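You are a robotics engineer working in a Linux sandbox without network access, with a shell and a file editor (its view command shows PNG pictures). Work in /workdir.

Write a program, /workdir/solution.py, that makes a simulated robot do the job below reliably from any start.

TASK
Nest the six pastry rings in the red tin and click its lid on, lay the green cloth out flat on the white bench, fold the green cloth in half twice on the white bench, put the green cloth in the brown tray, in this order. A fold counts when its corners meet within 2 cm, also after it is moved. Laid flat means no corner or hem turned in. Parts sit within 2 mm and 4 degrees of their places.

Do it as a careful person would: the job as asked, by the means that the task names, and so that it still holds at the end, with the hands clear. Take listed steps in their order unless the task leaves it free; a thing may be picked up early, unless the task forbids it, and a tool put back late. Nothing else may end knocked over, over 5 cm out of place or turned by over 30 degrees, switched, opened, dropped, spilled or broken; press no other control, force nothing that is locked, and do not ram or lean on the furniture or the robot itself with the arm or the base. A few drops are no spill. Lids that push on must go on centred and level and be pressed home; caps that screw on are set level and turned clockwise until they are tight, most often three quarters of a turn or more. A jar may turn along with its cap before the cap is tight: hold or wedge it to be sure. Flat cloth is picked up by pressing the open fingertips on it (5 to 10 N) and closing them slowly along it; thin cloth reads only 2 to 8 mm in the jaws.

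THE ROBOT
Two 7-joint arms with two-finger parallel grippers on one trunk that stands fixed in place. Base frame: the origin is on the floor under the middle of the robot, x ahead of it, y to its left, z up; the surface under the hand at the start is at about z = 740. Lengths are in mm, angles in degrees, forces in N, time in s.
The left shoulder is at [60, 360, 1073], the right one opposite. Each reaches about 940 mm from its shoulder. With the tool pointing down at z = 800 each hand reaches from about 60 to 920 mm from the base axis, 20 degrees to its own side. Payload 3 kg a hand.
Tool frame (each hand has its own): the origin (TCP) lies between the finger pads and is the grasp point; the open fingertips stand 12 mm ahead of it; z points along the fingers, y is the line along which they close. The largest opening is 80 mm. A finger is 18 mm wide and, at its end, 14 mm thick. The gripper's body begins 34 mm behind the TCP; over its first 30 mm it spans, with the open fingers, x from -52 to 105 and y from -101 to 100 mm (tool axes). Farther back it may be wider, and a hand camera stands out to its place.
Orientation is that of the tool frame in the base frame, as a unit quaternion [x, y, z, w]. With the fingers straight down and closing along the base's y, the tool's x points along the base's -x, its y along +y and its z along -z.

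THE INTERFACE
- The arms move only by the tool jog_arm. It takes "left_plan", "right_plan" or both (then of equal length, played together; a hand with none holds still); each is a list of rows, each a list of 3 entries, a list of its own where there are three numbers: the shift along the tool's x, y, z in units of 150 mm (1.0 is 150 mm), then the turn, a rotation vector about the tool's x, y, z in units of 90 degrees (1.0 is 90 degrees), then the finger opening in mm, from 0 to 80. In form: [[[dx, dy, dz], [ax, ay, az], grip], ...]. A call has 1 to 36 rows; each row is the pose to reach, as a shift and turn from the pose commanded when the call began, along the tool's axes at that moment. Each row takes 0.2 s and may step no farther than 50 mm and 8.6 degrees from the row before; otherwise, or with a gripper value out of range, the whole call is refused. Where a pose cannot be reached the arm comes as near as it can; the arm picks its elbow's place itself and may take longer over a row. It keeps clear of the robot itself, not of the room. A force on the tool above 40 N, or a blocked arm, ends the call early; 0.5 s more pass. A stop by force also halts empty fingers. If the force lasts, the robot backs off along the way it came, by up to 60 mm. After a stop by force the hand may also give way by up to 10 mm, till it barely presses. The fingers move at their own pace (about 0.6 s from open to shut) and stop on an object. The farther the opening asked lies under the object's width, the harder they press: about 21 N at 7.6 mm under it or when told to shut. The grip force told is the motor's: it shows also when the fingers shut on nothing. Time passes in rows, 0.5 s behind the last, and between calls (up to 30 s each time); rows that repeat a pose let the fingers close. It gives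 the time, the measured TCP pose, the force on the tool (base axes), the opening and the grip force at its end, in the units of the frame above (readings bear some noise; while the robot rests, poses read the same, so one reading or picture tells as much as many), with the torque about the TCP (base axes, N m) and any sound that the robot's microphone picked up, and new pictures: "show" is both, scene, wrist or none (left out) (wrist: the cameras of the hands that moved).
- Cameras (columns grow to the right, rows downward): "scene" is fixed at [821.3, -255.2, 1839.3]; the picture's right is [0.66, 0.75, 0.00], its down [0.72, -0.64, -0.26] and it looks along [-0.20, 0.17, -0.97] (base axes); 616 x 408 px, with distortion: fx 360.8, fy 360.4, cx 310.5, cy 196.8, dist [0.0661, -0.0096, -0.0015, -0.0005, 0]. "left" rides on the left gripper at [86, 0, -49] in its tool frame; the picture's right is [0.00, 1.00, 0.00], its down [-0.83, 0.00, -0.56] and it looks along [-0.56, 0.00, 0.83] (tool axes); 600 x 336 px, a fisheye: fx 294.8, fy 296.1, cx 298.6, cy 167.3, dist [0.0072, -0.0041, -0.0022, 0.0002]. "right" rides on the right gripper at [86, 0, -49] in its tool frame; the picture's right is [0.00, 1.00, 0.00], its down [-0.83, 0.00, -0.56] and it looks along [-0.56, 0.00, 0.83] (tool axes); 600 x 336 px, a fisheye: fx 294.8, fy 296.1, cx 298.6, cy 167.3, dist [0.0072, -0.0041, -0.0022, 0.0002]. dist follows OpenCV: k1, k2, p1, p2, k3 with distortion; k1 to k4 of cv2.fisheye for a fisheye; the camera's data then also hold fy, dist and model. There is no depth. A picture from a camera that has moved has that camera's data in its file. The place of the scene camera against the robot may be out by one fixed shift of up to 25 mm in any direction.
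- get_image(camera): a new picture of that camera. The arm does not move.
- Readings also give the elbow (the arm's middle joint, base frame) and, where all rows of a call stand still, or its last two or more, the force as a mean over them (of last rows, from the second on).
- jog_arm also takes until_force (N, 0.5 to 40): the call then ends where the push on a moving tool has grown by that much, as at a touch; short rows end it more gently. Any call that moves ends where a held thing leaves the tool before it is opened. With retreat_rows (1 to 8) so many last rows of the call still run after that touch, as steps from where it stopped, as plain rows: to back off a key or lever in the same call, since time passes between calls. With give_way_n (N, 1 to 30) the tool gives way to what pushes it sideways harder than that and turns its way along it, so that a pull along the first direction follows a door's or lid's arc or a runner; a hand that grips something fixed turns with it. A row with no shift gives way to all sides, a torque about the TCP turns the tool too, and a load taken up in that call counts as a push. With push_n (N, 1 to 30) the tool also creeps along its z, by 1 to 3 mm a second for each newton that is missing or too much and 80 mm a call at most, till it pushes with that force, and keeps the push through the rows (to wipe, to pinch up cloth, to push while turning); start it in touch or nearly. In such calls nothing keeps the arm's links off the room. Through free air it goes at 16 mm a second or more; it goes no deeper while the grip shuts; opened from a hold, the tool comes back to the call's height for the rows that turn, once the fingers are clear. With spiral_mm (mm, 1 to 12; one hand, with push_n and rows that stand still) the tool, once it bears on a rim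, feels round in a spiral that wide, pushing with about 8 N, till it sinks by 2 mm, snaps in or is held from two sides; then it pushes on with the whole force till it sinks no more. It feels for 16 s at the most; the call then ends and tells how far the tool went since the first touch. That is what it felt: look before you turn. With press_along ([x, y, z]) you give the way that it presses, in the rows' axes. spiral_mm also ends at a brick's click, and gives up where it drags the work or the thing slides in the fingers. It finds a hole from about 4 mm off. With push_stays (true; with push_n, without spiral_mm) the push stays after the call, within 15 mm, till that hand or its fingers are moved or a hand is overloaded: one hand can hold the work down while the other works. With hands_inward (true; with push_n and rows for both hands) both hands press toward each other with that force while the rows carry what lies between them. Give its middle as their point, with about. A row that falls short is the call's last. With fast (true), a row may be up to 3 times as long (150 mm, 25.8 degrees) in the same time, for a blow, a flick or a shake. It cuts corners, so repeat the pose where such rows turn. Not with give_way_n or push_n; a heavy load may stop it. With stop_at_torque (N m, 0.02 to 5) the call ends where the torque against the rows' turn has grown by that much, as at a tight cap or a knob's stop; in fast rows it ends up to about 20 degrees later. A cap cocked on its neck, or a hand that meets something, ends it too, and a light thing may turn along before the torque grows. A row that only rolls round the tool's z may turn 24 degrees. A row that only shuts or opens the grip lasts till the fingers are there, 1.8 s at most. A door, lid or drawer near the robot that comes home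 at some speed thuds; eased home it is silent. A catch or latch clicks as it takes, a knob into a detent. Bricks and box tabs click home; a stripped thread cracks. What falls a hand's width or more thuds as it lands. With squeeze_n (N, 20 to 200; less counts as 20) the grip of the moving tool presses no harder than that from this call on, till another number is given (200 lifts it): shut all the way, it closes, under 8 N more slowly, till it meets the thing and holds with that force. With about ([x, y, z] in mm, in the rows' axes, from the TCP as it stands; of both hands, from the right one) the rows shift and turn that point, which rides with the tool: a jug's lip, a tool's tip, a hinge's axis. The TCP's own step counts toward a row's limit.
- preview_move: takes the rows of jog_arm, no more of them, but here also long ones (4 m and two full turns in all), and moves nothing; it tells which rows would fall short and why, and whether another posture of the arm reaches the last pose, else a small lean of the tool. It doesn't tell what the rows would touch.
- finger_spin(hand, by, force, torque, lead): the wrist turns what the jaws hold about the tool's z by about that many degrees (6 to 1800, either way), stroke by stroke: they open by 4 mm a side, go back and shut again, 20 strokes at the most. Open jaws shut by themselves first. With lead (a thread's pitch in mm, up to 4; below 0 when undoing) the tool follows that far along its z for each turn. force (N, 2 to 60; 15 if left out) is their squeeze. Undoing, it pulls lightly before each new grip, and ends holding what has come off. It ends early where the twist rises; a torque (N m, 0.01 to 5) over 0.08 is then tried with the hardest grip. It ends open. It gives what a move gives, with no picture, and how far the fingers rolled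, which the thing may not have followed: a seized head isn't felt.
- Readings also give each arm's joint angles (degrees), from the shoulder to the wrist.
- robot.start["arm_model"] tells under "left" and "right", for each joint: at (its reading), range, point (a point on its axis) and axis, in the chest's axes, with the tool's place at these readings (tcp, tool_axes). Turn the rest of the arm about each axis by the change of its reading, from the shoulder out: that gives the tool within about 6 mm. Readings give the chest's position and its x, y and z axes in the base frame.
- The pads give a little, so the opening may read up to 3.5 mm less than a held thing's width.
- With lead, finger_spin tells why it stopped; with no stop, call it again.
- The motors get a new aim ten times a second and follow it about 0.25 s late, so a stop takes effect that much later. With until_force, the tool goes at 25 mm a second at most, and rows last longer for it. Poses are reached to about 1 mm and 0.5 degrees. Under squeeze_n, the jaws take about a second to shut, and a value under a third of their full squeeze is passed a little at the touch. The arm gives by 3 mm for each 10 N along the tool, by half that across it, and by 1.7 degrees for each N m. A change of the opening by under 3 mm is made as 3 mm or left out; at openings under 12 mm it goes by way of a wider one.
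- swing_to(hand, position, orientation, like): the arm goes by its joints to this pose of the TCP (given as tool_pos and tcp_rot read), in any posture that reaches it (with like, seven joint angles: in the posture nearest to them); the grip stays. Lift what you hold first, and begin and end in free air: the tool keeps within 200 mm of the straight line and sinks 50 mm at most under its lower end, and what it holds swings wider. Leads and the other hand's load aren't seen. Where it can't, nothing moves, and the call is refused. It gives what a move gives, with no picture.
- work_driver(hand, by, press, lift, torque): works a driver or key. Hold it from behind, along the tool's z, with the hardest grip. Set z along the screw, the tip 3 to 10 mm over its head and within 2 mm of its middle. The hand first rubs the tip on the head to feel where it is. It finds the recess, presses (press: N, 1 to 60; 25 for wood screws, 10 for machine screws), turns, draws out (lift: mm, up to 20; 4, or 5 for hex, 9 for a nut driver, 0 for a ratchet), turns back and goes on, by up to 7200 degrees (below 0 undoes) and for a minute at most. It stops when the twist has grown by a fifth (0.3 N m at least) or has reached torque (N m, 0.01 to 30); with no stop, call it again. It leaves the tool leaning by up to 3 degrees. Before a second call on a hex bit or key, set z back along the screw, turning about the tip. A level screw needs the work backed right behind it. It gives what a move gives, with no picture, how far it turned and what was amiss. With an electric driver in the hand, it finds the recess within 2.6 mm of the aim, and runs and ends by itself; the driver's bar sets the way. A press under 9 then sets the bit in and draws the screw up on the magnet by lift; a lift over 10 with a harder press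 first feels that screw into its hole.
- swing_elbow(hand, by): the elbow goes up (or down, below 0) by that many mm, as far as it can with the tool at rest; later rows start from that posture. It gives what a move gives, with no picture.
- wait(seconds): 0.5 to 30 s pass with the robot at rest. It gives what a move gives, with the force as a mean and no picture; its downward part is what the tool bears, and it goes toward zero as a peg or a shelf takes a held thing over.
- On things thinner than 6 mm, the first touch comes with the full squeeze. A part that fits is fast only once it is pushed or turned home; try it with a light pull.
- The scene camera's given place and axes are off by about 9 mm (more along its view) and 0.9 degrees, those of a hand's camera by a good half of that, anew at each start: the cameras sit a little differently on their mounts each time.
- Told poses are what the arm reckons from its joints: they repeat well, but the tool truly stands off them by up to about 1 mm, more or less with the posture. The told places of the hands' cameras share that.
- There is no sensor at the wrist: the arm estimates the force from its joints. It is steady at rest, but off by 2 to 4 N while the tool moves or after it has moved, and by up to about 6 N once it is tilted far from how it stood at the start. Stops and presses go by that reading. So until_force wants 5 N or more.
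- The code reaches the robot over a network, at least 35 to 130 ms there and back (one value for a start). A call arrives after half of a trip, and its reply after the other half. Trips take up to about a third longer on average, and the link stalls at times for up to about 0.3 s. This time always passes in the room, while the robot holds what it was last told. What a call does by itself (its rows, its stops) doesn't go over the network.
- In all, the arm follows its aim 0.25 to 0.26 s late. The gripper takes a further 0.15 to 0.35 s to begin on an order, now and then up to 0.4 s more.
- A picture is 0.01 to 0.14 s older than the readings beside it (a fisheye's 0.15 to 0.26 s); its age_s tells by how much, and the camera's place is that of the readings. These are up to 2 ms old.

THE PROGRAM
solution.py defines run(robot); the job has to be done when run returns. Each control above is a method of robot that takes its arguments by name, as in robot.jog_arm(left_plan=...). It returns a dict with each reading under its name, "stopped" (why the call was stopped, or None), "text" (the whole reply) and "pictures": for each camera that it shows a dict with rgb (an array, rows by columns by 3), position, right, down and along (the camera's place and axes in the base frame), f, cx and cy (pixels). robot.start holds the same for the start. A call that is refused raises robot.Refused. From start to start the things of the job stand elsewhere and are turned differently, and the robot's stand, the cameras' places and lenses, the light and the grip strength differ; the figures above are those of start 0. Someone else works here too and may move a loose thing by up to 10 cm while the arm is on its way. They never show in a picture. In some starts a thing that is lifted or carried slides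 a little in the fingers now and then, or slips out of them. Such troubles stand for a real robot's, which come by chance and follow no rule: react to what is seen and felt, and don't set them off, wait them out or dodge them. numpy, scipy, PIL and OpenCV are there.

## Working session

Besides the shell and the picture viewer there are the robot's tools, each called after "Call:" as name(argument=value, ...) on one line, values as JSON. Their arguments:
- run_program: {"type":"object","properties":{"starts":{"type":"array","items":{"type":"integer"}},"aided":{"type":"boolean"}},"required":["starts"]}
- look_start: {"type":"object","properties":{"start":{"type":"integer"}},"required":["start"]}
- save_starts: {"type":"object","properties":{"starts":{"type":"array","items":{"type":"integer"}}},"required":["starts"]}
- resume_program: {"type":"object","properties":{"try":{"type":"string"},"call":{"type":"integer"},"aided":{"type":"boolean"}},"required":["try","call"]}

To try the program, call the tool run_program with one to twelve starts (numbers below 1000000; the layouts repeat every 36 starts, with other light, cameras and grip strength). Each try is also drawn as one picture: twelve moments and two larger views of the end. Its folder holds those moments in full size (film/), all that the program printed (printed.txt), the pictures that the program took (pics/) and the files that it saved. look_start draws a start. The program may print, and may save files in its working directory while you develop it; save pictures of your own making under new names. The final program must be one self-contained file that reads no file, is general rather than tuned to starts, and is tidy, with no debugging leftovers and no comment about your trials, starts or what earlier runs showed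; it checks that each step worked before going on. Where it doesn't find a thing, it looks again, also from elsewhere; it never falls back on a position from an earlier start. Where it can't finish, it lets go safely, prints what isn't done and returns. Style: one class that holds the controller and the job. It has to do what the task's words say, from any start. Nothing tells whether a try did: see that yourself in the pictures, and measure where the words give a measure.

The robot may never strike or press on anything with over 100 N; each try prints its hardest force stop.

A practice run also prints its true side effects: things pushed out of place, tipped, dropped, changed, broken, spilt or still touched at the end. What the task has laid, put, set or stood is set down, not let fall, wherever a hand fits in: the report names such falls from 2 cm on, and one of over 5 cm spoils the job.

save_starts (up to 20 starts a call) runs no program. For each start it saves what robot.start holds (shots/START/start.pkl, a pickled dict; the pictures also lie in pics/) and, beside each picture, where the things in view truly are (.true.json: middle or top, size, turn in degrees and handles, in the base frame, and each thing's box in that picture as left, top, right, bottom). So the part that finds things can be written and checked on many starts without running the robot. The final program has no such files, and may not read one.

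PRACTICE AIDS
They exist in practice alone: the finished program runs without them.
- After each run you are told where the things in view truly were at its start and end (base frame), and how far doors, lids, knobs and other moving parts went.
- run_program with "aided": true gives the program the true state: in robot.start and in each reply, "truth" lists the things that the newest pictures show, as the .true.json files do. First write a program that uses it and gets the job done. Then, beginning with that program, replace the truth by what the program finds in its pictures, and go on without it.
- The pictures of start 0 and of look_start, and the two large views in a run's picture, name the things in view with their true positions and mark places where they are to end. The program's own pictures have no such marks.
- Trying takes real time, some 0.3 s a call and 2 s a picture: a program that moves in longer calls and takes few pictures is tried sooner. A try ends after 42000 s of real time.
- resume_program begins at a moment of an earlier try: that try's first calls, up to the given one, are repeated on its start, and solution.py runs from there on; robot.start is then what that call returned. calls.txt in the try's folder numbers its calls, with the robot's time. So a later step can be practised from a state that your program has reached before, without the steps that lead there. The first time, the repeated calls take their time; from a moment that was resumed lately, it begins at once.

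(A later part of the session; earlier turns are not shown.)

```bash
cd /workdir && cat src/40_rings.py
```

```text
    # ------------------------------------------------------------ finding the tin and its rings

    def survey(self, names):
        """Looks over the bench until these things are found; returns the pictures."""
        views = [((420, 280), 380, 0), ((700, 280), 380, 0), ((560, 130), 330, -85),
                 ((560, 420), 330, -85), ((800, 100), 260, 0), ((800, 430), 260, 0),
                 ((330, 100), 260, 0), ((330, 430), 260, 0), ((560, -150), 330, -30)]
        self.park(RIGHT)
        shots, found = [], {name: [] for name in ROUND}
        for xy, height, yaw in views:
            shots.append(self.look_from(LEFT, self.view_pose(LEFT, np.array(xy), height, yaw)))
            for name in {*names, "lid"}:
                found[name] += [fit for fit in detect_round(shots[-1], name)
                                if fit.match > (0.5 if name == "tin" else 0.62)]
            best = {name: best_supported(found[name]) for name in ROUND}
            if best["lid"] is not None:         # the lid's wall looks like the tin's band
                best["tin"] = best_supported(
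                    [fit for fit in found["tin"] if np.linalg.norm(fit.foot - best["lid"].foot) > 45])
            if all(best[name] is not None for name in names) and len(shots) >= 2:
                break
        for name in names:
            if best[name] is None:
                raise Failed(f"the {label(name)} is not found")
            self.places[name] = best[name].foot
        return shots

    def calibrate(self, shots):
        """Finds how the hand cameras sit on their mounts, from views of the rings all round."""
        rings = np.array([self.places[name][:2] for name in RINGS])
        middle = (rings.mean(axis=0) + [560, 280]) / 2
        shots.append(self.look_from(LEFT, self.view_pose(LEFT, middle, 270, self.bearing(LEFT, middle) + 80)))
        near = min(rings[1:], key=lambda xy: np.linalg.norm(xy - [560, 280]))
        for twist in (85, -5, -95, -185):
            shots.append(self.look_from(LEFT, pose_at(near, 824, self.bearing(LEFT, near) + twist), z=824))
        shots.append(self.look_from(LEFT, self.view_pose(LEFT, middle, 270, self.bearing(LEFT, middle) - 175)))
        self.park(LEFT)
        near = min(rings, key=lambda xy: np.linalg.norm(xy - [480, -50]))
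        for twist, xy, height in ((0, (middle + near) / 2, 330), (0, near, 150), (90, near, 150),
                                  (-80, near, 190)):
            shots.append(self.look_from(RIGHT, self.view_pose(RIGHT, xy, height, self.bearing(RIGHT, xy) + twist)))
        self.park(RIGHT)
        mounts, self.places = adjust_mounts(shots, self.places, self.mount)
        self.mount.update(mounts)
        green = sum(map_of(shot, colour_mask(shot, "cloth") * shot.visible, BENCH_Z + 25) for shot in shots[:2])
        green = cv2.morphologyEx((green > 0.5).astype(np.uint8), cv2.MORPH_OPEN, disc(9))
        self.pile = to_bench(np.argwhere(green[::6, ::6])[:, ::-1] * 6)
        self.near_edge = bench_edge(shots[:2], rings.mean(axis=0), direction(180))[0]
        self.left_edge = bench_edge(shots[:2], rings.mean(axis=0), direction(90))[1]

    def locate(self, shot, name):
        """Updates a thing's place from a close picture; gives how far off it was, or None."""
        known = self.places[name]
        fit = fit_round(shot, name, known)
        if fit.match < 0.6 or np.linalg.norm(fit.foot - known) > 6:
            rival = {"tin": "lid", "lid": "tin"}.get(name)
            fits = [fit for fit in [fit] + detect_round(shot, name)
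                    if fit.match >= 0.6 and np.linalg.norm(fit.foot - known) < 130
                    and (rival is None or np.linalg.norm(fit.foot - self.places[rival]) > 40)]
            if not fits:
                return None
            fit = max(fits, key=lambda fit: fit.match * fit.count)
        self.places[name] = fit.foot - (self.tin_bias * sight(shot, fit.foot) if name == "tin" else 0)
        return float(np.linalg.norm(self.places[name] - known))

    def look_at_tin(self):
        """Two close pictures of the tin from different sides; updates its place."""
        for _ in range(4):
            hand = self.tin_hand()
            self.park(OTHER[hand])
            tin, here = self.places["tin"], self.pose(hand)
            views = [view for tilt in TILTS for twist in range(-180, 91, 15) for view in close_views(
                pose_at(tin, tin[2] + 36, self.bearing(hand, tin) + SIDE[hand] * twist, tilt))
                if self.slack(hand, view) > 5]
            sides = [heading(tin - view[:3] - tool_axes(view) @ CAMERA) for view in views]

            def effort(pair):
                a, b = (views[i] for i in pair)
                return (abs(a[3] - here[3]) / 2 + abs(a[3] - b[3]) + 4 * (a[4] + b[4])
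                        + 5 * max(0, 88 - abs(wrap(sides[pair[0]] - sides[pair[1]]))))

            shots = []
            for index in min(np.ndindex(len(views), len(views)), key=effort):
                near = np.linalg.norm(self.pose(hand)[:2] - tin[:2]) < 130
                shots.append(self.look_from(hand, views[index], z=0 if near else 840))
                off = self.locate(shots[-1], "tin")
                if off is None:
                    self.find_again("tin")
                if off is None or off > 15:
                    break
            else:
                fits = [fit_round(shot, "tin", self.places["tin"]).foot for shot in shots]
                self.places["tin"], bias = cross_bearings(shots, fits)
                self.tin_bias = float(np.clip((self.tin_bias + bias) / 2 if self.tin_bias else bias, -2, 2))
                return shots
        raise Failed("the tin is not where it was seen")

    def notice_moves(self, shot, skip):
        """Notes the other loose things that a picture shows elsewhere; tells whether any is."""
        moved = False
        for name in set(self.places) - {skip, "tin", *self.nested}:
            fits = [fit for fit in detect_round(shot, name) if fit.match > 0.8 and fit.count > 40]
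            if fits and 12 < np.linalg.norm(fits[0].foot - self.places[name]) < 130:
                self.places[name], moved = fits[0].foot, True
        return moved

    # ------------------------------------------------------------ planning grasps

    def obstacles(self, skip):
        """Rows of x, y, radius and top of what stands on the bench."""
        rows = []
        for name, foot in self.places.items():
            if name not in skip and name not in self.nested:
                rows.append([*foot[:2], ROUND[name][1], BENCH_Z + (34 if name == "tin" else 31)])
                if name == "lid":
                    rows.append([*foot[:2], KNOB / 2, BENCH_Z + KNOB_TOP])
        return np.reshape(rows, (-1, 4))

    def clearance(self, pose, opening, skip):
        """The least distance of the hand's parts from the things round about."""
        fingers = [[x, side * (opening / 2 + y), z] for x in (-9, 9) for side in (-1, 1)
                   for y, z in ((0, TIP), (14, TIP), (20, -4), (30, -18))]
        body = [[x, y, -34] for x in (-52, -20, 20, 60, 105) for y in range(-100, 101, 25)]
        points = pose[:3] + np.array(fingers + body) @ tool_axes(pose).T
        things = np.vstack([self.obstacles(skip),
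                            np.c_[self.pile, np.tile([-8, BENCH_Z + 40], (len(self.pile), 1))]])
        level = np.linalg.norm(points[:, None, :2] - things[:, :2], axis=2) - things[:, 2]
        return float(np.maximum(level, 2 * (points[:, None, 2] - things[:, 3])).min(initial=100))

    def best_grasp(self, hand, name, foot, tilt):
        """The cost and pose of the best grasp, with this tilt, of a thing whose foot is there."""
        options = [(np.inf, None)]
        skip = (name, "tin") if foot[2] > BENCH_Z else (name,)
        for twist in range(-180, 91, 15):
            yaw = self.bearing(hand, foot) + SIDE[hand] * twist
            pose = pose_at(foot, foot[2] + hold_height(name), yaw, tilt)
            slack = min(self.slack(hand, pose), self.slack(hand, shifted(pose, 60 * UP)),
                        self.slack(hand, self.close_view(hand, pose)))
            room = self.clearance(pose, width(name) + 12, skip) if slack > 0 else 0
            if room > 2:
                cost = abs(twist) / 30 + tilt / 3 + max(0, 16 - room) + max(0, 25 - slack) / 3
                options.append((cost, pose))
        return min(options, key=lambda option: option[0])

    def close_view(self, hand, grasp):
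        """The close view of a grasp's place that is easier to reach."""
        return min(close_views(grasp),
                   key=lambda pose: abs(np.linalg.norm(pose[:2] - self.shoulder[hand][:2]) - 550))

    def seat(self, name):
        return self.places["tin"] + UP * (LID_SEAT if name == "lid" else TIN_FLOOR)

    def plan_transfer(self, name):
        """The hand and grasp for a thing, and where it goes: onto the tin or, failing that, nearer."""
        for target, hands in ((self.seat(name), [self.tin_hand()]), (self.free_spot(name), HANDS)):
            plans = []
            for hand in hands:
                for tilt in TILTS:
                    pick, place = (self.best_grasp(hand, name, foot, tilt) for foot in (self.places[name], target))
                    plans.append(SimpleNamespace(cost=pick[0] + place[0], hand=hand, pick=pick[1],
                                                 place=place[1], final=target[2] > BENCH_Z))
            plan = min(plans, key=lambda plan: plan.cost)
            if np.isfinite(plan.cost):
                return plan
        raise Failed(f"no hand can grasp the {label(name)}")

    def tin_hand(self):
        """The left hand if it can work at the tin, else the right."""
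        able = any(self.best_grasp(LEFT, "lid", self.seat("lid"), tilt)[1] is not None for tilt in TILTS)
        return LEFT if able else RIGHT

    def free_spot(self, name):
        """A place in easy reach of both hands that is as far from the things as can be."""
        things = np.vstack([self.obstacles((name,))[:, :2], self.pile])
        middle = np.mean([foot[:2] for foot in self.places.values()], axis=0)
        spots = [middle + [dx, dy] for dx in range(-100, 101, 20) for dy in range(-160, 121, 20)]

        def merit(xy):
            reaches = [np.linalg.norm(xy - self.shoulder[hand][:2]) for hand in HANDS]
            return (min(np.linalg.norm(things - xy, axis=1).min(), 120) - abs(reaches[0] - 540) / 5
                    - max(0, reaches[1] - 760) / 3)

        return np.r_[max(spots, key=merit), BENCH_Z]

    # ------------------------------------------------------------ moving the rings and the lid

    def pick_up(self, name):
        """Takes a ring or the lid; gives the plan for it."""
        for _ in range(5):
            plan = self.plan_transfer(name)
            hand, pick = plan.hand, plan.pick
            self.park(OTHER[hand])
            self.grip[hand] = min(width(name) + 12, 80.0)
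            shot = self.look_from(hand, self.close_view(hand, pick), z=840)
            off = self.locate(shot, name)
            if off is None:
                self.find_again(name)
            elif not self.notice_moves(shot, name) and off < 8:
                break
        else:
            raise Failed(f"the {label(name)} is not where it was seen")
        pick[:2] = self.places[name][:2]
        self.go(hand, shifted(pick, 45 * UP), shifted(pick, 22 * UP), speed=150)
        self.grasp(hand, name, pick, self.places[name])
        return plan

    def grasp(self, hand, name, pose, foot):
        """Goes down to a pose and grips the thing whose foot is there."""
        if not self.go(hand, shifted(pose, -self.off_centre[hand] * tool_axes(pose)[:, 1]), until_force=8):
            raise Failed(f"the fingers met something on the way to the {label(name)}")
        self.fingers([hand], 0)
        if abs(self.gap(hand) - width(name) + 0.5) > 3.5:
            raise Failed(f"the grasp of the {label(name)} missed")
        pose = self.pose(hand)
        self.load[hand] = name
        self.hold = (foot - pose[:3]) @ tool_axes(pose)
        self.hold[1] = self.off_centre[hand]

    def carry(self, hand, goal):
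        """Carries the held thing to a pose, no higher than the things on the way call for."""
        name, start = self.load[hand], self.pose(hand)
        route = self.route(hand, start, goal, goal[2])
        track = np.array([a[:2] + (b[:2] - a[:2]) * t for a, b in zip(route, route[1:])
                          for t in np.linspace(0, 1, 25)])
        things = np.vstack([self.obstacles((name,)),
                            np.c_[self.pile, np.tile([0, BENCH_Z + 70], (len(self.pile), 1))]])
        distance = np.linalg.norm(track[:, None] - things[:, :2], axis=2).min(axis=0) - things[:, 2]
        top = things[distance < ROUND[name][1] + 15, 3].max(initial=BENCH_Z + 34)
        z = top + 9 + hold_height(name)
        if start[2] < z - 3:
            self.go(hand, raised(start, z), speed=120, dwell=1)
        if not self.state["stopped"]:
            self.travel(hand, goal, z, speed=170, dwell=3)
        if abs(self.gap(hand) - width(name) + 0.5) > 4 or self.state["stopped"]:
            raise Failed(f"the {label(name)} slipped")

    def held(self, shot, name):
        """The fit of the thing in the fingers."""
        axes = tool_axes(shot.pose)
        foot = shot.pose[:3] + axes @ self.hold
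        fit = fit_round(shot, name, foot, reaches=(8, 4, 2))
        if fit.match > 0.75 and np.linalg.norm(fit.foot - foot) < 3:
            aside = (fit.foot - foot) @ axes[:, 1]
            self.off_centre[shot.hand] = self.hold[1] + 0.7 * aside
            fit.foot += (foot + aside * axes[:, 1] - fit.foot) / 2
            return fit
        return max((fit_round(shot, name, foot - UP * sunk, np.eye(3), hinges=[axes[:, 1]], reaches=(14, 6, 2))
                    for sunk in (0, 6)), key=lambda fit: fit.match)

    def aim(self, hand, place):
        """Brings the held thing over the tin; gives the pose at which it would sit in its seat."""
        name = self.load[hand]
        for _ in range(5):
            place[:2] = self.places["tin"][:2]
            self.carry(hand, self.close_view(hand, place))
            shot = self.shoot(hand)
            fit = self.held(shot, name)
            if fit.match < 0.55 or fit.axis[2] < np.cos(np.radians(4.5)):
                raise Failed(f"the {label(name)} has shifted in the fingers")
            hide_round(shot, name, fit.foot, fit.axis)
            off = self.locate(shot, "tin")
            if off is None:
                raise Failed("the tin is not where it was seen")
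            if off < 4:
                return np.r_[self.seat(name) + shot.pose[:3] - fit.foot, shot.pose[3:]]
        raise Failed(f"the {label(name)} could not be brought over the tin")

    def release(self, hand):
        self.fingers([hand], self.gap(hand) + 11)
        self.load[hand] = None
        self.go(hand, shifted(self.pose(hand), 40 * UP), speed=150)

    def set_down(self, hand, pose):
        """Sets the held thing on the bench."""
        name = self.load[hand]
        self.carry(hand, shifted(pose, 45 * UP))
        self.go(hand, shifted(pose, -6 * UP), until_force=6)
        self.places[name] = np.r_[pose[:2], BENCH_Z]
        self.release(hand)

    def lower_into_seat(self, hand, seated):
        """Lowers the held thing from clear above the rings; tells whether it went all the way."""
        lid = self.load[hand] == "lid"
        above = shifted(seated, (30 if lid else 36) * UP)
        self.go(hand, raised(above, max(above[2], self.pose(hand)[2] - 5)), speed=150)
        self.settle(hand, above)
        if self.go(hand, shifted(seated, (14 if lid else 5) * UP), until_force=6):
            self.settle(hand, shifted(seated, (14 if lid else 5) * UP))
            self.go(hand, shifted(seated, -4 * UP), until_force=6)
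        return self.pose(hand)[2] < seated[2] + (7 if lid else 3.5)

    def bring_to_tin(self, name):
        """Picks a thing up and lowers it into its seat; gives the hand, which still holds it."""
        plan = self.pick_up(name)
        if not plan.final:
            self.set_down(plan.hand, plan.place)
            plan = self.pick_up(name)
        if not (plan.final and self.lower_into_seat(plan.hand, self.aim(plan.hand, plan.place))):
            raise Failed(f"the {label(name)} did not go into its seat")
        return plan.hand

    def offset_in_tin(self, name):
        """How far a ring stands from the middle of the tin, or None if it is not seen there."""
        shots, offsets = self.look_at_tin(), []
        for shot in shots:
            tin = fit_round(shot, "tin", self.places["tin"]).foot + TIN_FLOOR * UP
            fit = max((fit_round(shot, name, tin, reaches=reaches)
                       for reaches in ((3, 2), (8, 3, 2), (30, 8, 3, 2))), key=lambda fit: fit.match)
            if fit.match < 0.45:
                return None
            offsets.append(fit.foot - tin)
        offset, bias = cross_bearings(shots, offsets, self.places["tin"])
        return offset if abs(bias) < 4 else None

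    def centre_ring(self, name):
        """Checks that the outermost ring stands in the middle of the tin, and shifts it if not."""
        for _ in range(4):
            offset = self.offset_in_tin(name)
            if offset is None or np.linalg.norm(offset) < 0.9:
                return
            hand, foot = self.tin_hand(), self.seat(name) + offset
            grasp = min((self.best_grasp(hand, name, foot, tilt) for tilt in TILTS), key=lambda option: option[0])[1]
            self.grip[hand] = min(width(name) + 12, 80.0)
            self.travel(hand, shifted(grasp, 22 * UP), z=0)
            self.grasp(hand, name, grasp, foot)
            pose = self.pose(hand)
            grasp = shifted(pose, (self.seat(name) - pose[:3] - tool_axes(pose) @ self.hold) * [1, 1, 0])
            self.settle(hand, shifted(grasp, 2.5 * UP))
            self.go(hand, shifted(grasp, -3 * UP), until_force=6)
            self.release(hand)

    def nest_ring(self, name):
        if name not in self.nested:
            self.release(self.bring_to_tin(name))
            self.nested.append(name)
        self.centre_ring(name)

    def close_tin(self, name):
        self.snapped = False
        hand = self.bring_to_tin(name)
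        for force in (20, 27, 30, 30):
            if not self.snapped:
                self.fingers([hand], *[0] * 8, push_n=force, press_along=(-UP @ tool_axes(self.pose(hand))).tolist())
        if not self.snapped:
            raise Failed("the lid did not click")
        self.release(hand)
        self.nested.append(name)

    # ------------------------------------------------------------ mishaps with the rings and the lid

    def put_aside(self, hand):
        """Frees a hand: what it holds is set down on a free spot."""
        name = self.load[hand]
        if name is not None and name not in self.nested and self.gap(hand) > width(name) - 5:
            pose = self.pose(hand)
            spot = self.free_spot(name)
            yaw = pose[3] + self.bearing(hand, spot) - self.bearing(hand, pose)
            try:
                self.set_down(hand, pose_at(spot, BENCH_Z + hold_height(name), yaw, *pose[4:]))
            except Failed:
                pass
        if self.load[hand] is not None:
            if name not in self.nested:
                self.places[name] = np.r_[self.pose(hand)[:2], BENCH_Z]
            self.release(hand)

    def find_again(self, name):
        """Finds a thing that was dropped or moved; stands it up if it has fallen on its side."""
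        hand = self.tin_hand()
        self.park(OTHER[hand])
        for height, yaw in ((260, 0), (200, -80), (360, 60)):
            xy = self.places[name][:2]
            shot = self.look_from(hand, self.view_pose(hand, xy, height, self.bearing(hand, xy) + SIDE[hand] * yaw))
            self.notice_moves(shot, name)
            fits = [fit for fit in detect_round(shot, name) if fit.match > 0.65 and (
                name != "tin" or "lid" in self.nested or np.linalg.norm(fit.foot - self.places["lid"]) > 45)]
            lying = detect_lying(shot, name) if name in RINGS else None
            if lying is not None and not (fits and fits[0].match > lying.match):
                return self.stand_up(hand, name, lying)
            if fits:
                self.places[name] = fits[0].foot
                return None
        return self.survey([name])

    def stand_up(self, hand, name, fit):
        """Takes a ring that lies on its side and tips it onto its end."""
        radius, middle = ROUND[name][1], fit.foot + 15 * fit.axis
        yaw = self.bearing(hand, middle) + wrap(heading(fit.axis) - self.bearing(hand, middle), 180)
        self.grip[hand] = min(width(name) + 16, 80.0)
        shot = self.look_from(hand, pose_at(middle, middle[2] + 75, yaw))
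        fit = detect_lying(shot, name)
        if fit is None:
            raise Failed(f"the {label(name)} has rolled away")
        middle = fit.foot + 15 * fit.axis
        self.places[name] = np.r_[middle[:2], BENCH_Z]
        pick = pose_at(middle, max(middle[2], BENCH_Z + 16), yaw + wrap(heading(fit.axis) - yaw, 180), -12)
        self.go(hand, shifted(pick, 60 * UP), shifted(pick, (radius + 16) * UP), speed=150)
        self.grasp(hand, name, pick, middle)
        spot = self.free_spot(name)
        place = pose_at(spot, BENCH_Z + 18 + radius / 2, self.bearing(hand, spot), 47)
        self.carry(hand, shifted(place, 50 * UP))
        self.go(hand, shifted(place, -8 * UP), until_force=6)
        self.places[name] = spot
        self.release(hand)

    def take_stock(self, name):
        """After a mishap with a thing: sees to the rings in the tin, and finds the thing."""
        if name in RINGS and name not in self.nested and self.offset_in_tin(name) is not None:
            self.nested.append(name)
        if name not in self.nested:
            if self.nested:
                self.centre_ring(self.nested[-1])
            self.find_again(name)

    def fill_tin(self):
        self.calibrate(self.survey(list(ROUND)))
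        self.look_at_tin()
        for name in (*RINGS, "lid"):
            for attempt in range(6):
                try:
                    if attempt:
                        self.take_stock(name)
                    (self.close_tin if name == "lid" else self.nest_ring)(name)
                    break
                except Failed:
                    for hand in HANDS:
                        self.put_aside(hand)
                    if attempt == 5:
                        raise
```

```bash
cd /workdir; ls; wc -l src/*.py; cat build.sh; cat src/10_head.py
```

```text
__pycache__
build.sh
dev
dump.py
fl.py
fv.py
mb.py
mc.py
mm.py
mont.py
mv.py
mz.py
mz2.py
pics
pk.py
runs
shots
sl.py
solution.py
src
start0
view
   447 src/10_head.py
   281 src/20_cloth_vision.py
   167 src/30_control.py
   429 src/40_rings.py
    92 src/50_room.py
   394 src/60_cloth.py
   186 src/70_fold.py
    30 src/80_job.py
     4 src/90_run.py
  2030 total
#!/bin/bash
cd /workdir
if [ -n "$1" ]; then cat src/[1-8]*.py dev/dev.py "$@" > solution.py; else cat src/*.py > solution.py; fi
python3 -m py_compile solution.py && date
"""Nest the pastry rings, close the tin, then spread, fold and stow the cloth.

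Lengths are in mm and angles in degrees, in the robot's base frame.  A pose is
[x, y, z, yaw, tilt, roll]: all angles zero is the tool pointing down with its
camera on the robot's side, and a positive tilt raises the camera's side.
"""
from collections import namedtuple
from contextlib import suppress
from itertools import combinations
from types import SimpleNamespace

import cv2
import numpy as np
from scipy.ndimage import gaussian_filter1d, minimum_filter1d
from scipy.optimize import least_squares
from scipy.spatial.transform import Rotation

LEFT, RIGHT = "left", "right"
HANDS = (LEFT, RIGHT)
SIDE = {LEFT: 1, RIGHT: -1}
OTHER = {LEFT: RIGHT, RIGHT: LEFT}
DOWN = np.diag([-1.0, 1.0, -1.0])
UP = np.array([0.0, 0.0, 1.0])

BENCH_Z = 740.0
TIP = 12.0                  # fingertips ahead of the TCP
CAMERA = np.array([86.0, 0.0, -49.0])       # a hand's camera, in its tool frame
TILTS = (0, 10, 19, 27)     # a leaning hand reaches farther
TIN_FLOOR = 3.0
LID_SEAT = 10.0             # the closed lid's lower edge above the bench
KNOB_TOP = 49.0
KNOB = 22.0
SAFE_Z = 880.0              # a hand at this height clears all that lies on the bench

LENGTH, BREADTH = 490.0, 350.0      # of the cloth
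DIAGONAL = float(np.hypot(LENGTH, BREADTH))
PRESS_Z = BENCH_Z + TIP     # the TCP when the fingertips touch the bench
CORNER_DEPTH = 34.0         # how far from its tip a corner is pinched
INSET = CORNER_DEPTH / np.sqrt(2)       # and how far that is from its hems
CORNER_OPENING = 46.0
RUN_UP = 95.0               # how far the hands go while the end of a hanging cloth lands
LAYER = 2.0                 # the height that a layer of cloth adds
LEAST_GAP = 1.3             # between fingers that hold cloth
SCOOP_PIN = (28.0, 30.0)    # where the folded cloth is pinned, from its far side and from its right side
TRAY = (320.0, 250.0)
TRAY_FLOOR_Z, TRAY_RIM_Z = BENCH_Z + 4, BENCH_Z + 30

CELL = 2.0                  # maps of the bench: rows along x, columns along y
MAP_ORIGIN = np.array([150.0, -760.0])
MAP_SHAPE = (460, 720)

# Hue range and least saturation of each colour, after white balance.
COLOURS = {
    "teal": (168, 205, 0.25), "pink": (322, 352, 0.22), "orange": (11, 29, 0.42),
    "yellow": (33, 58, 0.30), "green": (95, 134, 0.20), "purple": (245, 290, 0.20),
    "red": (349, 372, 0.26), "brown": (0, 34, 0.19), "cloth": (115, 166, 0.17),
}
# Colour, radius and height of the round things; for the tin, of its red band.
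ROUND = {
    "teal": ("teal", 11.4, 30.0), "pink": ("pink", 14.8, 30.0),
    "orange": ("orange", 18.3, 30.0), "yellow": ("yellow", 21.8, 30.0),
    "green": ("green", 25.3, 30.0), "purple": ("purple", 28.8, 30.0),
    "lid": ("red", 36.4, 28.4), "tin": ("red", 36.1, 10.3),
}
RINGS = ("teal", "pink", "orange", "yellow", "green", "purple")

# Both hands at once: their middle, the heading of the line from the right hand to the left,
# their distance, how far each is turned toward the other, and how far both lean about the line.
Pair = namedtuple("Pair", "x y z line span left_toe right_toe pitch", defaults=(90.0, 90.0, 0.0))


class Failed(Exception):
    """A step of the job could not be done."""


# ---------------------------------------------------------------- geometry

def unit(v):
    v = np.asarray(v, float)
    return v / np.maximum(np.linalg.norm(v, axis=-1, keepdims=True), 1e-9)


def heading(v):
    return float(np.degrees(np.arctan2(v[1], v[0])))


def direction(angle):
    return np.array([np.cos(np.radians(angle)), np.sin(np.radians(angle))])


def across(v):
    """The plane vector v turned a quarter turn to the left."""
    return np.array([-v[1], v[0]])


def wrap(angle, period=360.0):
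    return (angle + period / 2) % period - period / 2


def pose_at(xy, z, yaw=0.0, tilt=0.0, roll=0.0):
    return np.array([xy[0], xy[1], z, yaw, tilt, roll], float)


def raised(pose, z):
    return np.r_[pose[:2], z, pose[3:]]


def shifted(pose, by):
    return pose + np.r_[by, np.zeros(6 - len(by))]


def tool_axes(pose):
    """The tool's axes in the base frame, as columns."""
    (sa, sb, sc), (ca, cb, cc) = np.sin(np.radians(pose[3:])), np.cos(np.radians(pose[3:]))
    return np.array([[ca * cb, ca * sb * sc - sa * cc, ca * sb * cc + sa * sc],
                     [sa * cb, sa * sb * sc + ca * cc, sa * sb * cc - ca * sc],
                     [-sb, cb * sc, cb * cc]]) @ DOWN


def turned(pose, pivot, angle):
    """A pose leaned by an angle about a level axis through its TCP."""
    turn = Rotation.from_rotvec(np.r_[pivot, 0.0] * angle, degrees=True).as_matrix()
    yaw, tilt, roll = Rotation.from_matrix(turn @ tool_axes(pose) @ DOWN).as_euler("ZYX", degrees=True)
    return np.r_[pose[:3], pose[3] + wrap(yaw - pose[3]), tilt, roll]


def underside(pose):
    """The height of the lowest corner of the gripper's body."""
    body = np.array([[x, y, -34.0] for x in (-52, 105) for y in (-100, 100)])
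    return pose[2] + (body @ tool_axes(pose)[2]).min()


# ---------------------------------------------------------------- pictures

def lens_angle(shot, theta):
    k, t2 = shot.dist, theta * theta
    return theta * (1 + t2 * (k[0] + t2 * (k[1] + t2 * (k[2] + t2 * k[3]))))


def project(shot, points):
    """Pixels at which a hand camera sees points."""
    local = (np.asarray(points, float) - shot.eye) @ shot.axes.T
    radial = np.maximum(np.hypot(local[..., 0], local[..., 1]), 1e-9)
    scale = lens_angle(shot, np.minimum(np.arctan2(radial, local[..., 2]), 1.6)) / radial
    return local[..., :2] * scale[..., None] * shot.focal + shot.centre


def unproject(shot, pixels, z):
    """Where the rays through pixels meet the level z."""
    plane = (np.asarray(pixels, float) - shot.centre) / shot.focal
    seen = np.maximum(np.linalg.norm(plane, axis=-1), 1e-9)
    theta = seen
    for _ in range(4):
        theta = theta + seen - lens_angle(shot, theta)
    rays = np.concatenate([plane * (np.sin(theta) / seen)[..., None],
                           np.cos(theta)[..., None]], axis=-1) @ shot.axes
    return shot.eye + rays * ((z - shot.eye[2]) / np.minimum(rays[..., 2:], -1e-3))


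def sample(image, pixels, outside=0.0):
    """An image's values at pixels, interpolated."""
    flat = np.asarray(pixels, np.float32).reshape(-1, 2)
    rows = np.resize(flat, (-(-len(flat) // 512), 512, 2))
    values = cv2.remap(image, rows, None, cv2.INTER_LINEAR,
                       borderMode=cv2.BORDER_CONSTANT, borderValue=outside)
    return values.ravel()[:len(flat)].reshape(np.shape(pixels)[:-1])


def correct_mount(shot, offset):
    """Applies a calibration: the mount's shift and turn, and how far blur moves an edge."""
    shot.eye = shot.told_eye + offset[:3] @ shot.told_axes
    shot.axes = Rotation.from_rotvec(offset[3:6], degrees=True).as_matrix() @ shot.told_axes
    shot.fringe = offset[6]


def bench_tint(rgb):
    """The colour cast of a picture that shows mostly bench."""
    pixels = rgb[20:240:4, 60:-60:4].reshape(-1, 3).astype(np.float32) + 1
    pixels = pixels[pixels.mean(axis=1) > np.percentile(pixels.mean(axis=1), 55)]
    return np.median(pixels / pixels.mean(axis=1, keepdims=True), axis=0)


def make_shot(picture, hand, pose, gap, tint, offset):
    """A hand camera's picture, white-balanced, with its geometry and blind spots."""
    rgb = cv2.GaussianBlur(picture["rgb"].astype(np.float32), (0, 0), 0.7) / tint
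    hsv = cv2.cvtColor((rgb / 255).astype(np.float32), cv2.COLOR_RGB2HSV)
    light = (picture["rgb"] / (255 * tint)).astype(np.float32) ** 2.2
    shot = SimpleNamespace(
        purity=cv2.GaussianBlur(np.ptp(light, axis=2), (0, 0), 0.7) * 400,
        hand=hand, pose=pose, hue=hsv[..., 0], saturation=hsv[..., 1],
        chroma=np.ptp(rgb, axis=2).astype(np.float32), grey=rgb.mean(axis=2).astype(np.float32),
        told_eye=np.array(picture["position"], float),
        told_axes=np.array([picture["right"], picture["down"], picture["along"]], float),
        focal=np.array([picture["f"], picture["fy"]]), dist=picture["dist"],
        centre=np.array([picture["cx"], picture["cy"]]), masks={}, lookups={})
    correct_mount(shot, offset)
    blind = np.zeros(shot.hue.shape, np.uint8)
    for side in (-1, 1):
        finger = np.array([[x, side * (gap / 2 + y), z] for x in (-11, 11)
                           for y, z in ((0, 13), (15, 13), (0, -14), (20, -6), (42, -34))])
        hull = cv2.convexHull(project(shot, pose[:3] + finger @ tool_axes(pose).T).astype(np.int32))
        cv2.fillConvexPoly(blind, hull, 1)
    blind = cv2.dilate(blind, np.ones((3, 3), np.uint8), iterations=5 if offset.any() else 16)
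    rows, columns = np.indices(blind.shape)
    blind[np.hypot(columns - shot.centre[0], rows - shot.centre[1]) > 305] = 1
    shot.visible = (1 - blind).astype(np.float32)
    return shot


def colour_mask(shot, colour):
    if colour not in shot.masks:
        low, high, saturation = COLOURS[colour]
        mask = ((shot.hue - low) % 360 < high - low) & (shot.saturation > saturation)
        shot.masks[colour] = (mask & (shot.chroma > 5)).astype(np.float32)
    return shot.masks[colour]


def to_cells(xy):
    """Map pixels (column, row) of places on the bench."""
    return ((np.asarray(xy)[..., :2] - MAP_ORIGIN) / CELL)[..., ::-1]


def to_bench(cells):
    return np.asarray(cells, float)[..., ::-1] * CELL + MAP_ORIGIN


def map_of(shot, image, z=BENCH_Z + 2):
    """An image of a shot, laid out on the bench's map."""
    if z not in shot.lookups:
        xy = to_bench(np.indices(MAP_SHAPE)[::-1].transpose(1, 2, 0))
        shot.lookups[z] = project(shot, np.dstack([xy, np.full(MAP_SHAPE, z)])).astype(np.float32)
    return cv2.remap(image, shot.lookups[z], None, cv2.INTER_LINEAR)


def disc(size):
    return cv2.getStructuringElement(cv2.MORPH_ELLIPSE, (size, size))


# ---------------------------------------------------------------- round things

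def label(name):
    return name + " ring" if name in RINGS else name


def width(name):
    """How wide a thing is where it is held."""
    return KNOB if name == "lid" else 2 * ROUND[name][1]


def hold_height(name):
    """The TCP above the foot of a held thing."""
    return 47.0 if name == "lid" else 32.0


def close_views(grasp):
    """Poses above a grasp, to either side, from which the camera sees the thing's wall well."""
    axes = tool_axes(grasp)
    behind = np.linalg.norm((axes @ CAMERA)[:2])
    aside = np.sqrt(max(0.0, (84 + 1.2 * grasp[4]) ** 2 - behind ** 2))
    return [shifted(grasp, side * axes[:, 1] + 48 * UP) for side in {-aside, aside}]


def sight(shot, point):
    """The level direction in which a camera sees a point."""
    return unit((point - shot.eye) * [1, 1, 0])


def cross_bearings(shots, readings, point=None):
    """A vector, and the error along the line of sight that its readings in several shots share."""
    sights = [sight(shot, readings[0] if point is None else point) for shot in shots]
    terms = np.vstack([np.c_[np.eye(3), along] for along in sights])
    solution = np.linalg.lstsq(terms, np.ravel(readings), rcond=None)[0]
    return np.r_[solution[:2], readings[0][2]], solution[3]


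def outline(shot, name, foot, axis=UP):
    """Points on a round thing's silhouette, from its foot, and their normals in the picture."""
    _, radius, height = ROUND[name]
    first = unit(np.cross(axis, [0.3, 1.0, 0.7]))
    angles = np.linspace(0, 2 * np.pi, 64, endpoint=False)[:, None]
    radial = np.cos(angles) * first + np.sin(angles) * np.cross(axis, first)
    view = shot.eye - foot
    along = view @ axis
    facing = radial @ view > radius
    on_foot = facing if along > 0 else ~facing
    on_top = ~facing if along > height else facing
    if 0 < along <= height:
        on_foot = on_top = facing
    if name == "tin":
        on_top = np.zeros_like(facing)
    nested = name in RINGS and abs(foot[2] - BENCH_Z - TIN_FLOOR) < 1e-6
    if nested:                              # the tin hides the lower part of the wall
        on_foot = np.zeros_like(facing)
    points = [radial[on_foot] * radius, radial[on_top] * radius + axis * height]
    tangents = [np.cross(axis, radial[on_foot]), np.cross(axis, radial[on_top])]
    level = view - along * axis
    if np.linalg.norm(level) > radius + 1:
        cosine = radius / np.linalg.norm(level)
        steps = np.arange(17.5 if nested else 2.5, height - 1, 3.0)[:, None]
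        for side in (-1, 1):
            edge = cosine * unit(level) + side * np.sqrt(1 - cosine ** 2) * np.cross(axis, unit(level))
            points.append(edge * radius + steps * axis)
            tangents.append(np.tile(axis, (len(steps), 1)))
    points, tangents = np.vstack(points), np.vstack(tangents)
    pixels = project(shot, foot + points)
    normals = unit(project(shot, foot + points + 0.2 * tangents) - pixels)[:, ::-1] * [1, -1]
    outward = pixels - project(shot, foot + axis * height / 2)
    return points, normals * np.sign((normals * outward).sum(axis=1))[:, None]


def find_edges(shot, name, foot, axis=UP, reach=4.0):
    """Pairs a thing's silhouette with the edges of its colour in the picture."""
    points, normals = outline(shot, name, foot, axis)
    if len(points) < 8:
        return SimpleNamespace(points=points[:0], normals=normals[:0], pixels=normals[:0], seen=0)
    pixels = project(shot, foot + points)
    steps = np.arange(-reach - 3, reach + 3.1, 0.5)
    lines = pixels[:, None] + steps[:, None] * normals[:, None]
    seen = sample(shot.visible, lines[:, [len(steps) // 2 - 6, len(steps) // 2 + 6]]).min(axis=1) > 0.9
    total = np.cumsum(sample(colour_mask(shot, ROUND[name][0]), lines), axis=1)
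    drop = (2 * total[:, 4:-4] - total[:, :-8] - total[:, 8:]) / 4
    best = np.argmax(drop - 0.02 * np.abs(steps[4:-4]), axis=1)
    rows = np.arange(len(points))
    chroma = sample(shot.purity, lines)
    window = np.clip(best[:, None] + np.arange(-1, 9), 0, len(steps) - 2)
    fall = np.maximum(chroma[rows[:, None], window] - chroma[rows[:, None], window + 1], 0) ** 2
    shift = ((steps[window] + 0.25) * fall).sum(axis=1) / np.maximum(fall.sum(axis=1), 1e-6)
    found = pixels + shift[:, None] * normals
    good = seen & (drop[rows, best] > 0.5) & (fall.sum(axis=1) > 0.02) & (sample(shot.visible, found) > 0.9)
    return SimpleNamespace(points=points[good], normals=normals[good], pixels=found[good],
                           seen=int(seen.sum()))


def edge_errors(shot, edges, foot, turn=None):
    points = edges.points if turn is None else edges.points @ turn.T
    return ((project(shot, foot + points) - edges.pixels) * edges.normals).sum(axis=1) + shot.fringe


def fit_round(shot, name, foot, shifts=np.eye(3)[:2], axis=UP, hinges=(), reaches=(6, 3, 2)):
    """Fits a round thing's silhouette; it may shift along `shifts` and turn about `hinges`."""
    foot, count = np.array(foot, float), len(shifts)
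    hinges = np.reshape(hinges, (-1, 3))
    # The last unknown swells the silhouette: light and shade move a colour's edge a little.
    stiffness = np.r_[np.full(count + len(hinges), 0.03), 4.0 if count == 3 or name == "tin" else 0.8]

    def turn(x):
        return Rotation.from_rotvec(x[count:-1] @ hinges, degrees=True).as_matrix()

    def errors(x):
        return np.r_[edge_errors(shot, edges, foot + x[:count] @ shifts, turn(x)) + x[-1], stiffness * x]

    for reach in reaches:
        edges = find_edges(shot, name, foot, axis, reach)
        if len(edges.points) < 10:
            return SimpleNamespace(foot=foot, axis=axis, match=0.0, count=0)
        result = least_squares(errors, np.zeros(len(stiffness)), loss="soft_l1", f_scale=0.4, max_nfev=15)
        foot, axis = foot + result.x[:count] @ shifts, turn(result.x) @ axis
    pixel = np.linalg.norm(foot - shot.eye) / shot.focal[0]
    close = int((np.abs(result.fun[:len(edges.points)]) < max(1.1, 0.55 / pixel)).sum())
    match = close / max(edges.seen, 24) if abs(result.x[-1]) < 1.3 + 0.7 / pixel else 0.0
    return SimpleNamespace(foot=foot, axis=axis, match=match, count=close)


def detect_round(shot, name, z=BENCH_Z):
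    """Fits of an upright round thing at the patches of its colour, the best first."""
    colour, radius, height = ROUND[name]
    mask = colour_mask(shot, colour)
    patches = cv2.dilate((mask * shot.visible).astype(np.uint8), np.ones((3, 3), np.uint8))
    _, _, stats, centres = cv2.connectedComponentsWithStats(patches)
    span = np.linspace(-1, 1, 21) * (radius + 15)
    grid = np.stack(np.meshgrid(span, span, [0.0]), axis=-1).reshape(-1, 3)
    fits = []
    for index in 1 + np.argsort(-stats[1:, cv2.CC_STAT_AREA])[:5]:
        guess = np.r_[unproject(shot, centres[index], z + height / 2)[:2], z]
        if stats[index, cv2.CC_STAT_AREA] < 30 or np.linalg.norm(guess - shot.eye) > 850:
            continue
        points, normals = outline(shot, name, guess)
        if len(points) < 8:
            continue
        pixels = project(shot, guess + grid[:, None] + points[::2])
        margin = max(1.2, 0.6 * (span[1] - span[0]) * shot.focal[0] / np.linalg.norm(guess - shot.eye))
        score = (sample(mask, pixels - margin * normals[::2])
                 * (1 - sample(mask, pixels + margin * normals[::2], 1.0))).sum(axis=1)
        fit = fit_round(shot, name, guess + grid[np.argmax(score)], reaches=(3 * margin + 2, 3, 2))
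        if name == "tin" and sample(mask, project(shot, fit.foot + 20 * UP)) > 0.5:
            continue
        if fit.match > 0.45:
            fits.append(fit)
    return sorted(fits, key=lambda fit: -fit.match)


def best_supported(fits):
    """Of fits from several pictures, the one that most agree with; None if there are none."""
    return max(fits, default=None, key=lambda fit: fit.match + sum(
        other.match * other.count for other in fits if np.linalg.norm(other.foot - fit.foot) < 20))


def detect_lying(shot, name):
    """The best fit of a ring that lies on its side, or None."""
    colour, radius, height = ROUND[name]
    mask = (colour_mask(shot, colour) * shot.visible).astype(np.uint8)
    _, _, stats, centres = cv2.connectedComponentsWithStats(cv2.dilate(mask, np.ones((5, 5), np.uint8)))
    fits = []
    for index in 1 + np.argsort(-stats[1:, cv2.CC_STAT_AREA])[:2]:
        middle = unproject(shot, centres[index], BENCH_Z + radius)
        if stats[index, cv2.CC_STAT_AREA] > 80 and np.linalg.norm(middle - shot.eye) < 600:
            for angle in range(0, 180, 20):
                axis = np.r_[direction(angle), 0.0]
                fits.append(fit_round(shot, name, middle - axis * height / 2, axis=axis, hinges=[UP],
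                                      reaches=(12, 6, 3, 2)))
    return max((fit for fit in fits if fit.match > 0.65), key=lambda fit: fit.match, default=None)


def hide_round(shot, name, foot, axis):
    """Marks what a round thing covers in a picture as not visible."""
    hull = cv2.convexHull(project(shot, foot + outline(shot, name, foot, axis)[0]).astype(np.int32))
    cv2.fillConvexPoly(shot.visible, hull, 0.0)
    cv2.polylines(shot.visible, [hull], True, 0.0, 5)


def adjust_mounts(shots, places, offsets):
    """Refines the cameras' mounts and the things' places together, from many views."""
    names, hands = list(places), sorted({shot.hand for shot in shots})
    prior = np.tile([0.1] * 3 + [1.0] * 4, len(hands))
    x = np.r_[np.ravel([offsets[hand] for hand in hands]), np.ravel([places[n][:2] for n in names])]

    def unpack(x):
        mounts = dict(zip(hands, x[:len(prior)].reshape(-1, 7)))
        for shot in shots:
            correct_mount(shot, mounts[shot.hand])
        return mounts, {n: np.r_[xy, BENCH_Z] for n, xy in zip(names, x[len(prior):].reshape(-1, 2))}

    def errors(x):
        feet = unpack(x)[1]
        return np.concatenate([edge_errors(shot, edges, feet[name]) for shot, name, edges in pairs]
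                              + [prior * x[:len(prior)], 0.01 * (x - first)])

    for slack in (25, 6):
        feet, pairs, first = unpack(x)[1], [], x.copy()
        for shot in shots:
            for name in names:
                fit = fit_round(shot, name, feet[name], reaches=(12, 4, 2))
                if fit.match > 0.6 and name != "tin" and np.linalg.norm(fit.foot - feet[name]) < slack:
                    pairs.append((shot, name, find_edges(shot, name, fit.foot, reach=2)))
        result = least_squares(errors, x, loss="soft_l1", f_scale=0.5, max_nfev=30, x_scale="jac")
        x = result.x
    return unpack(x)
```

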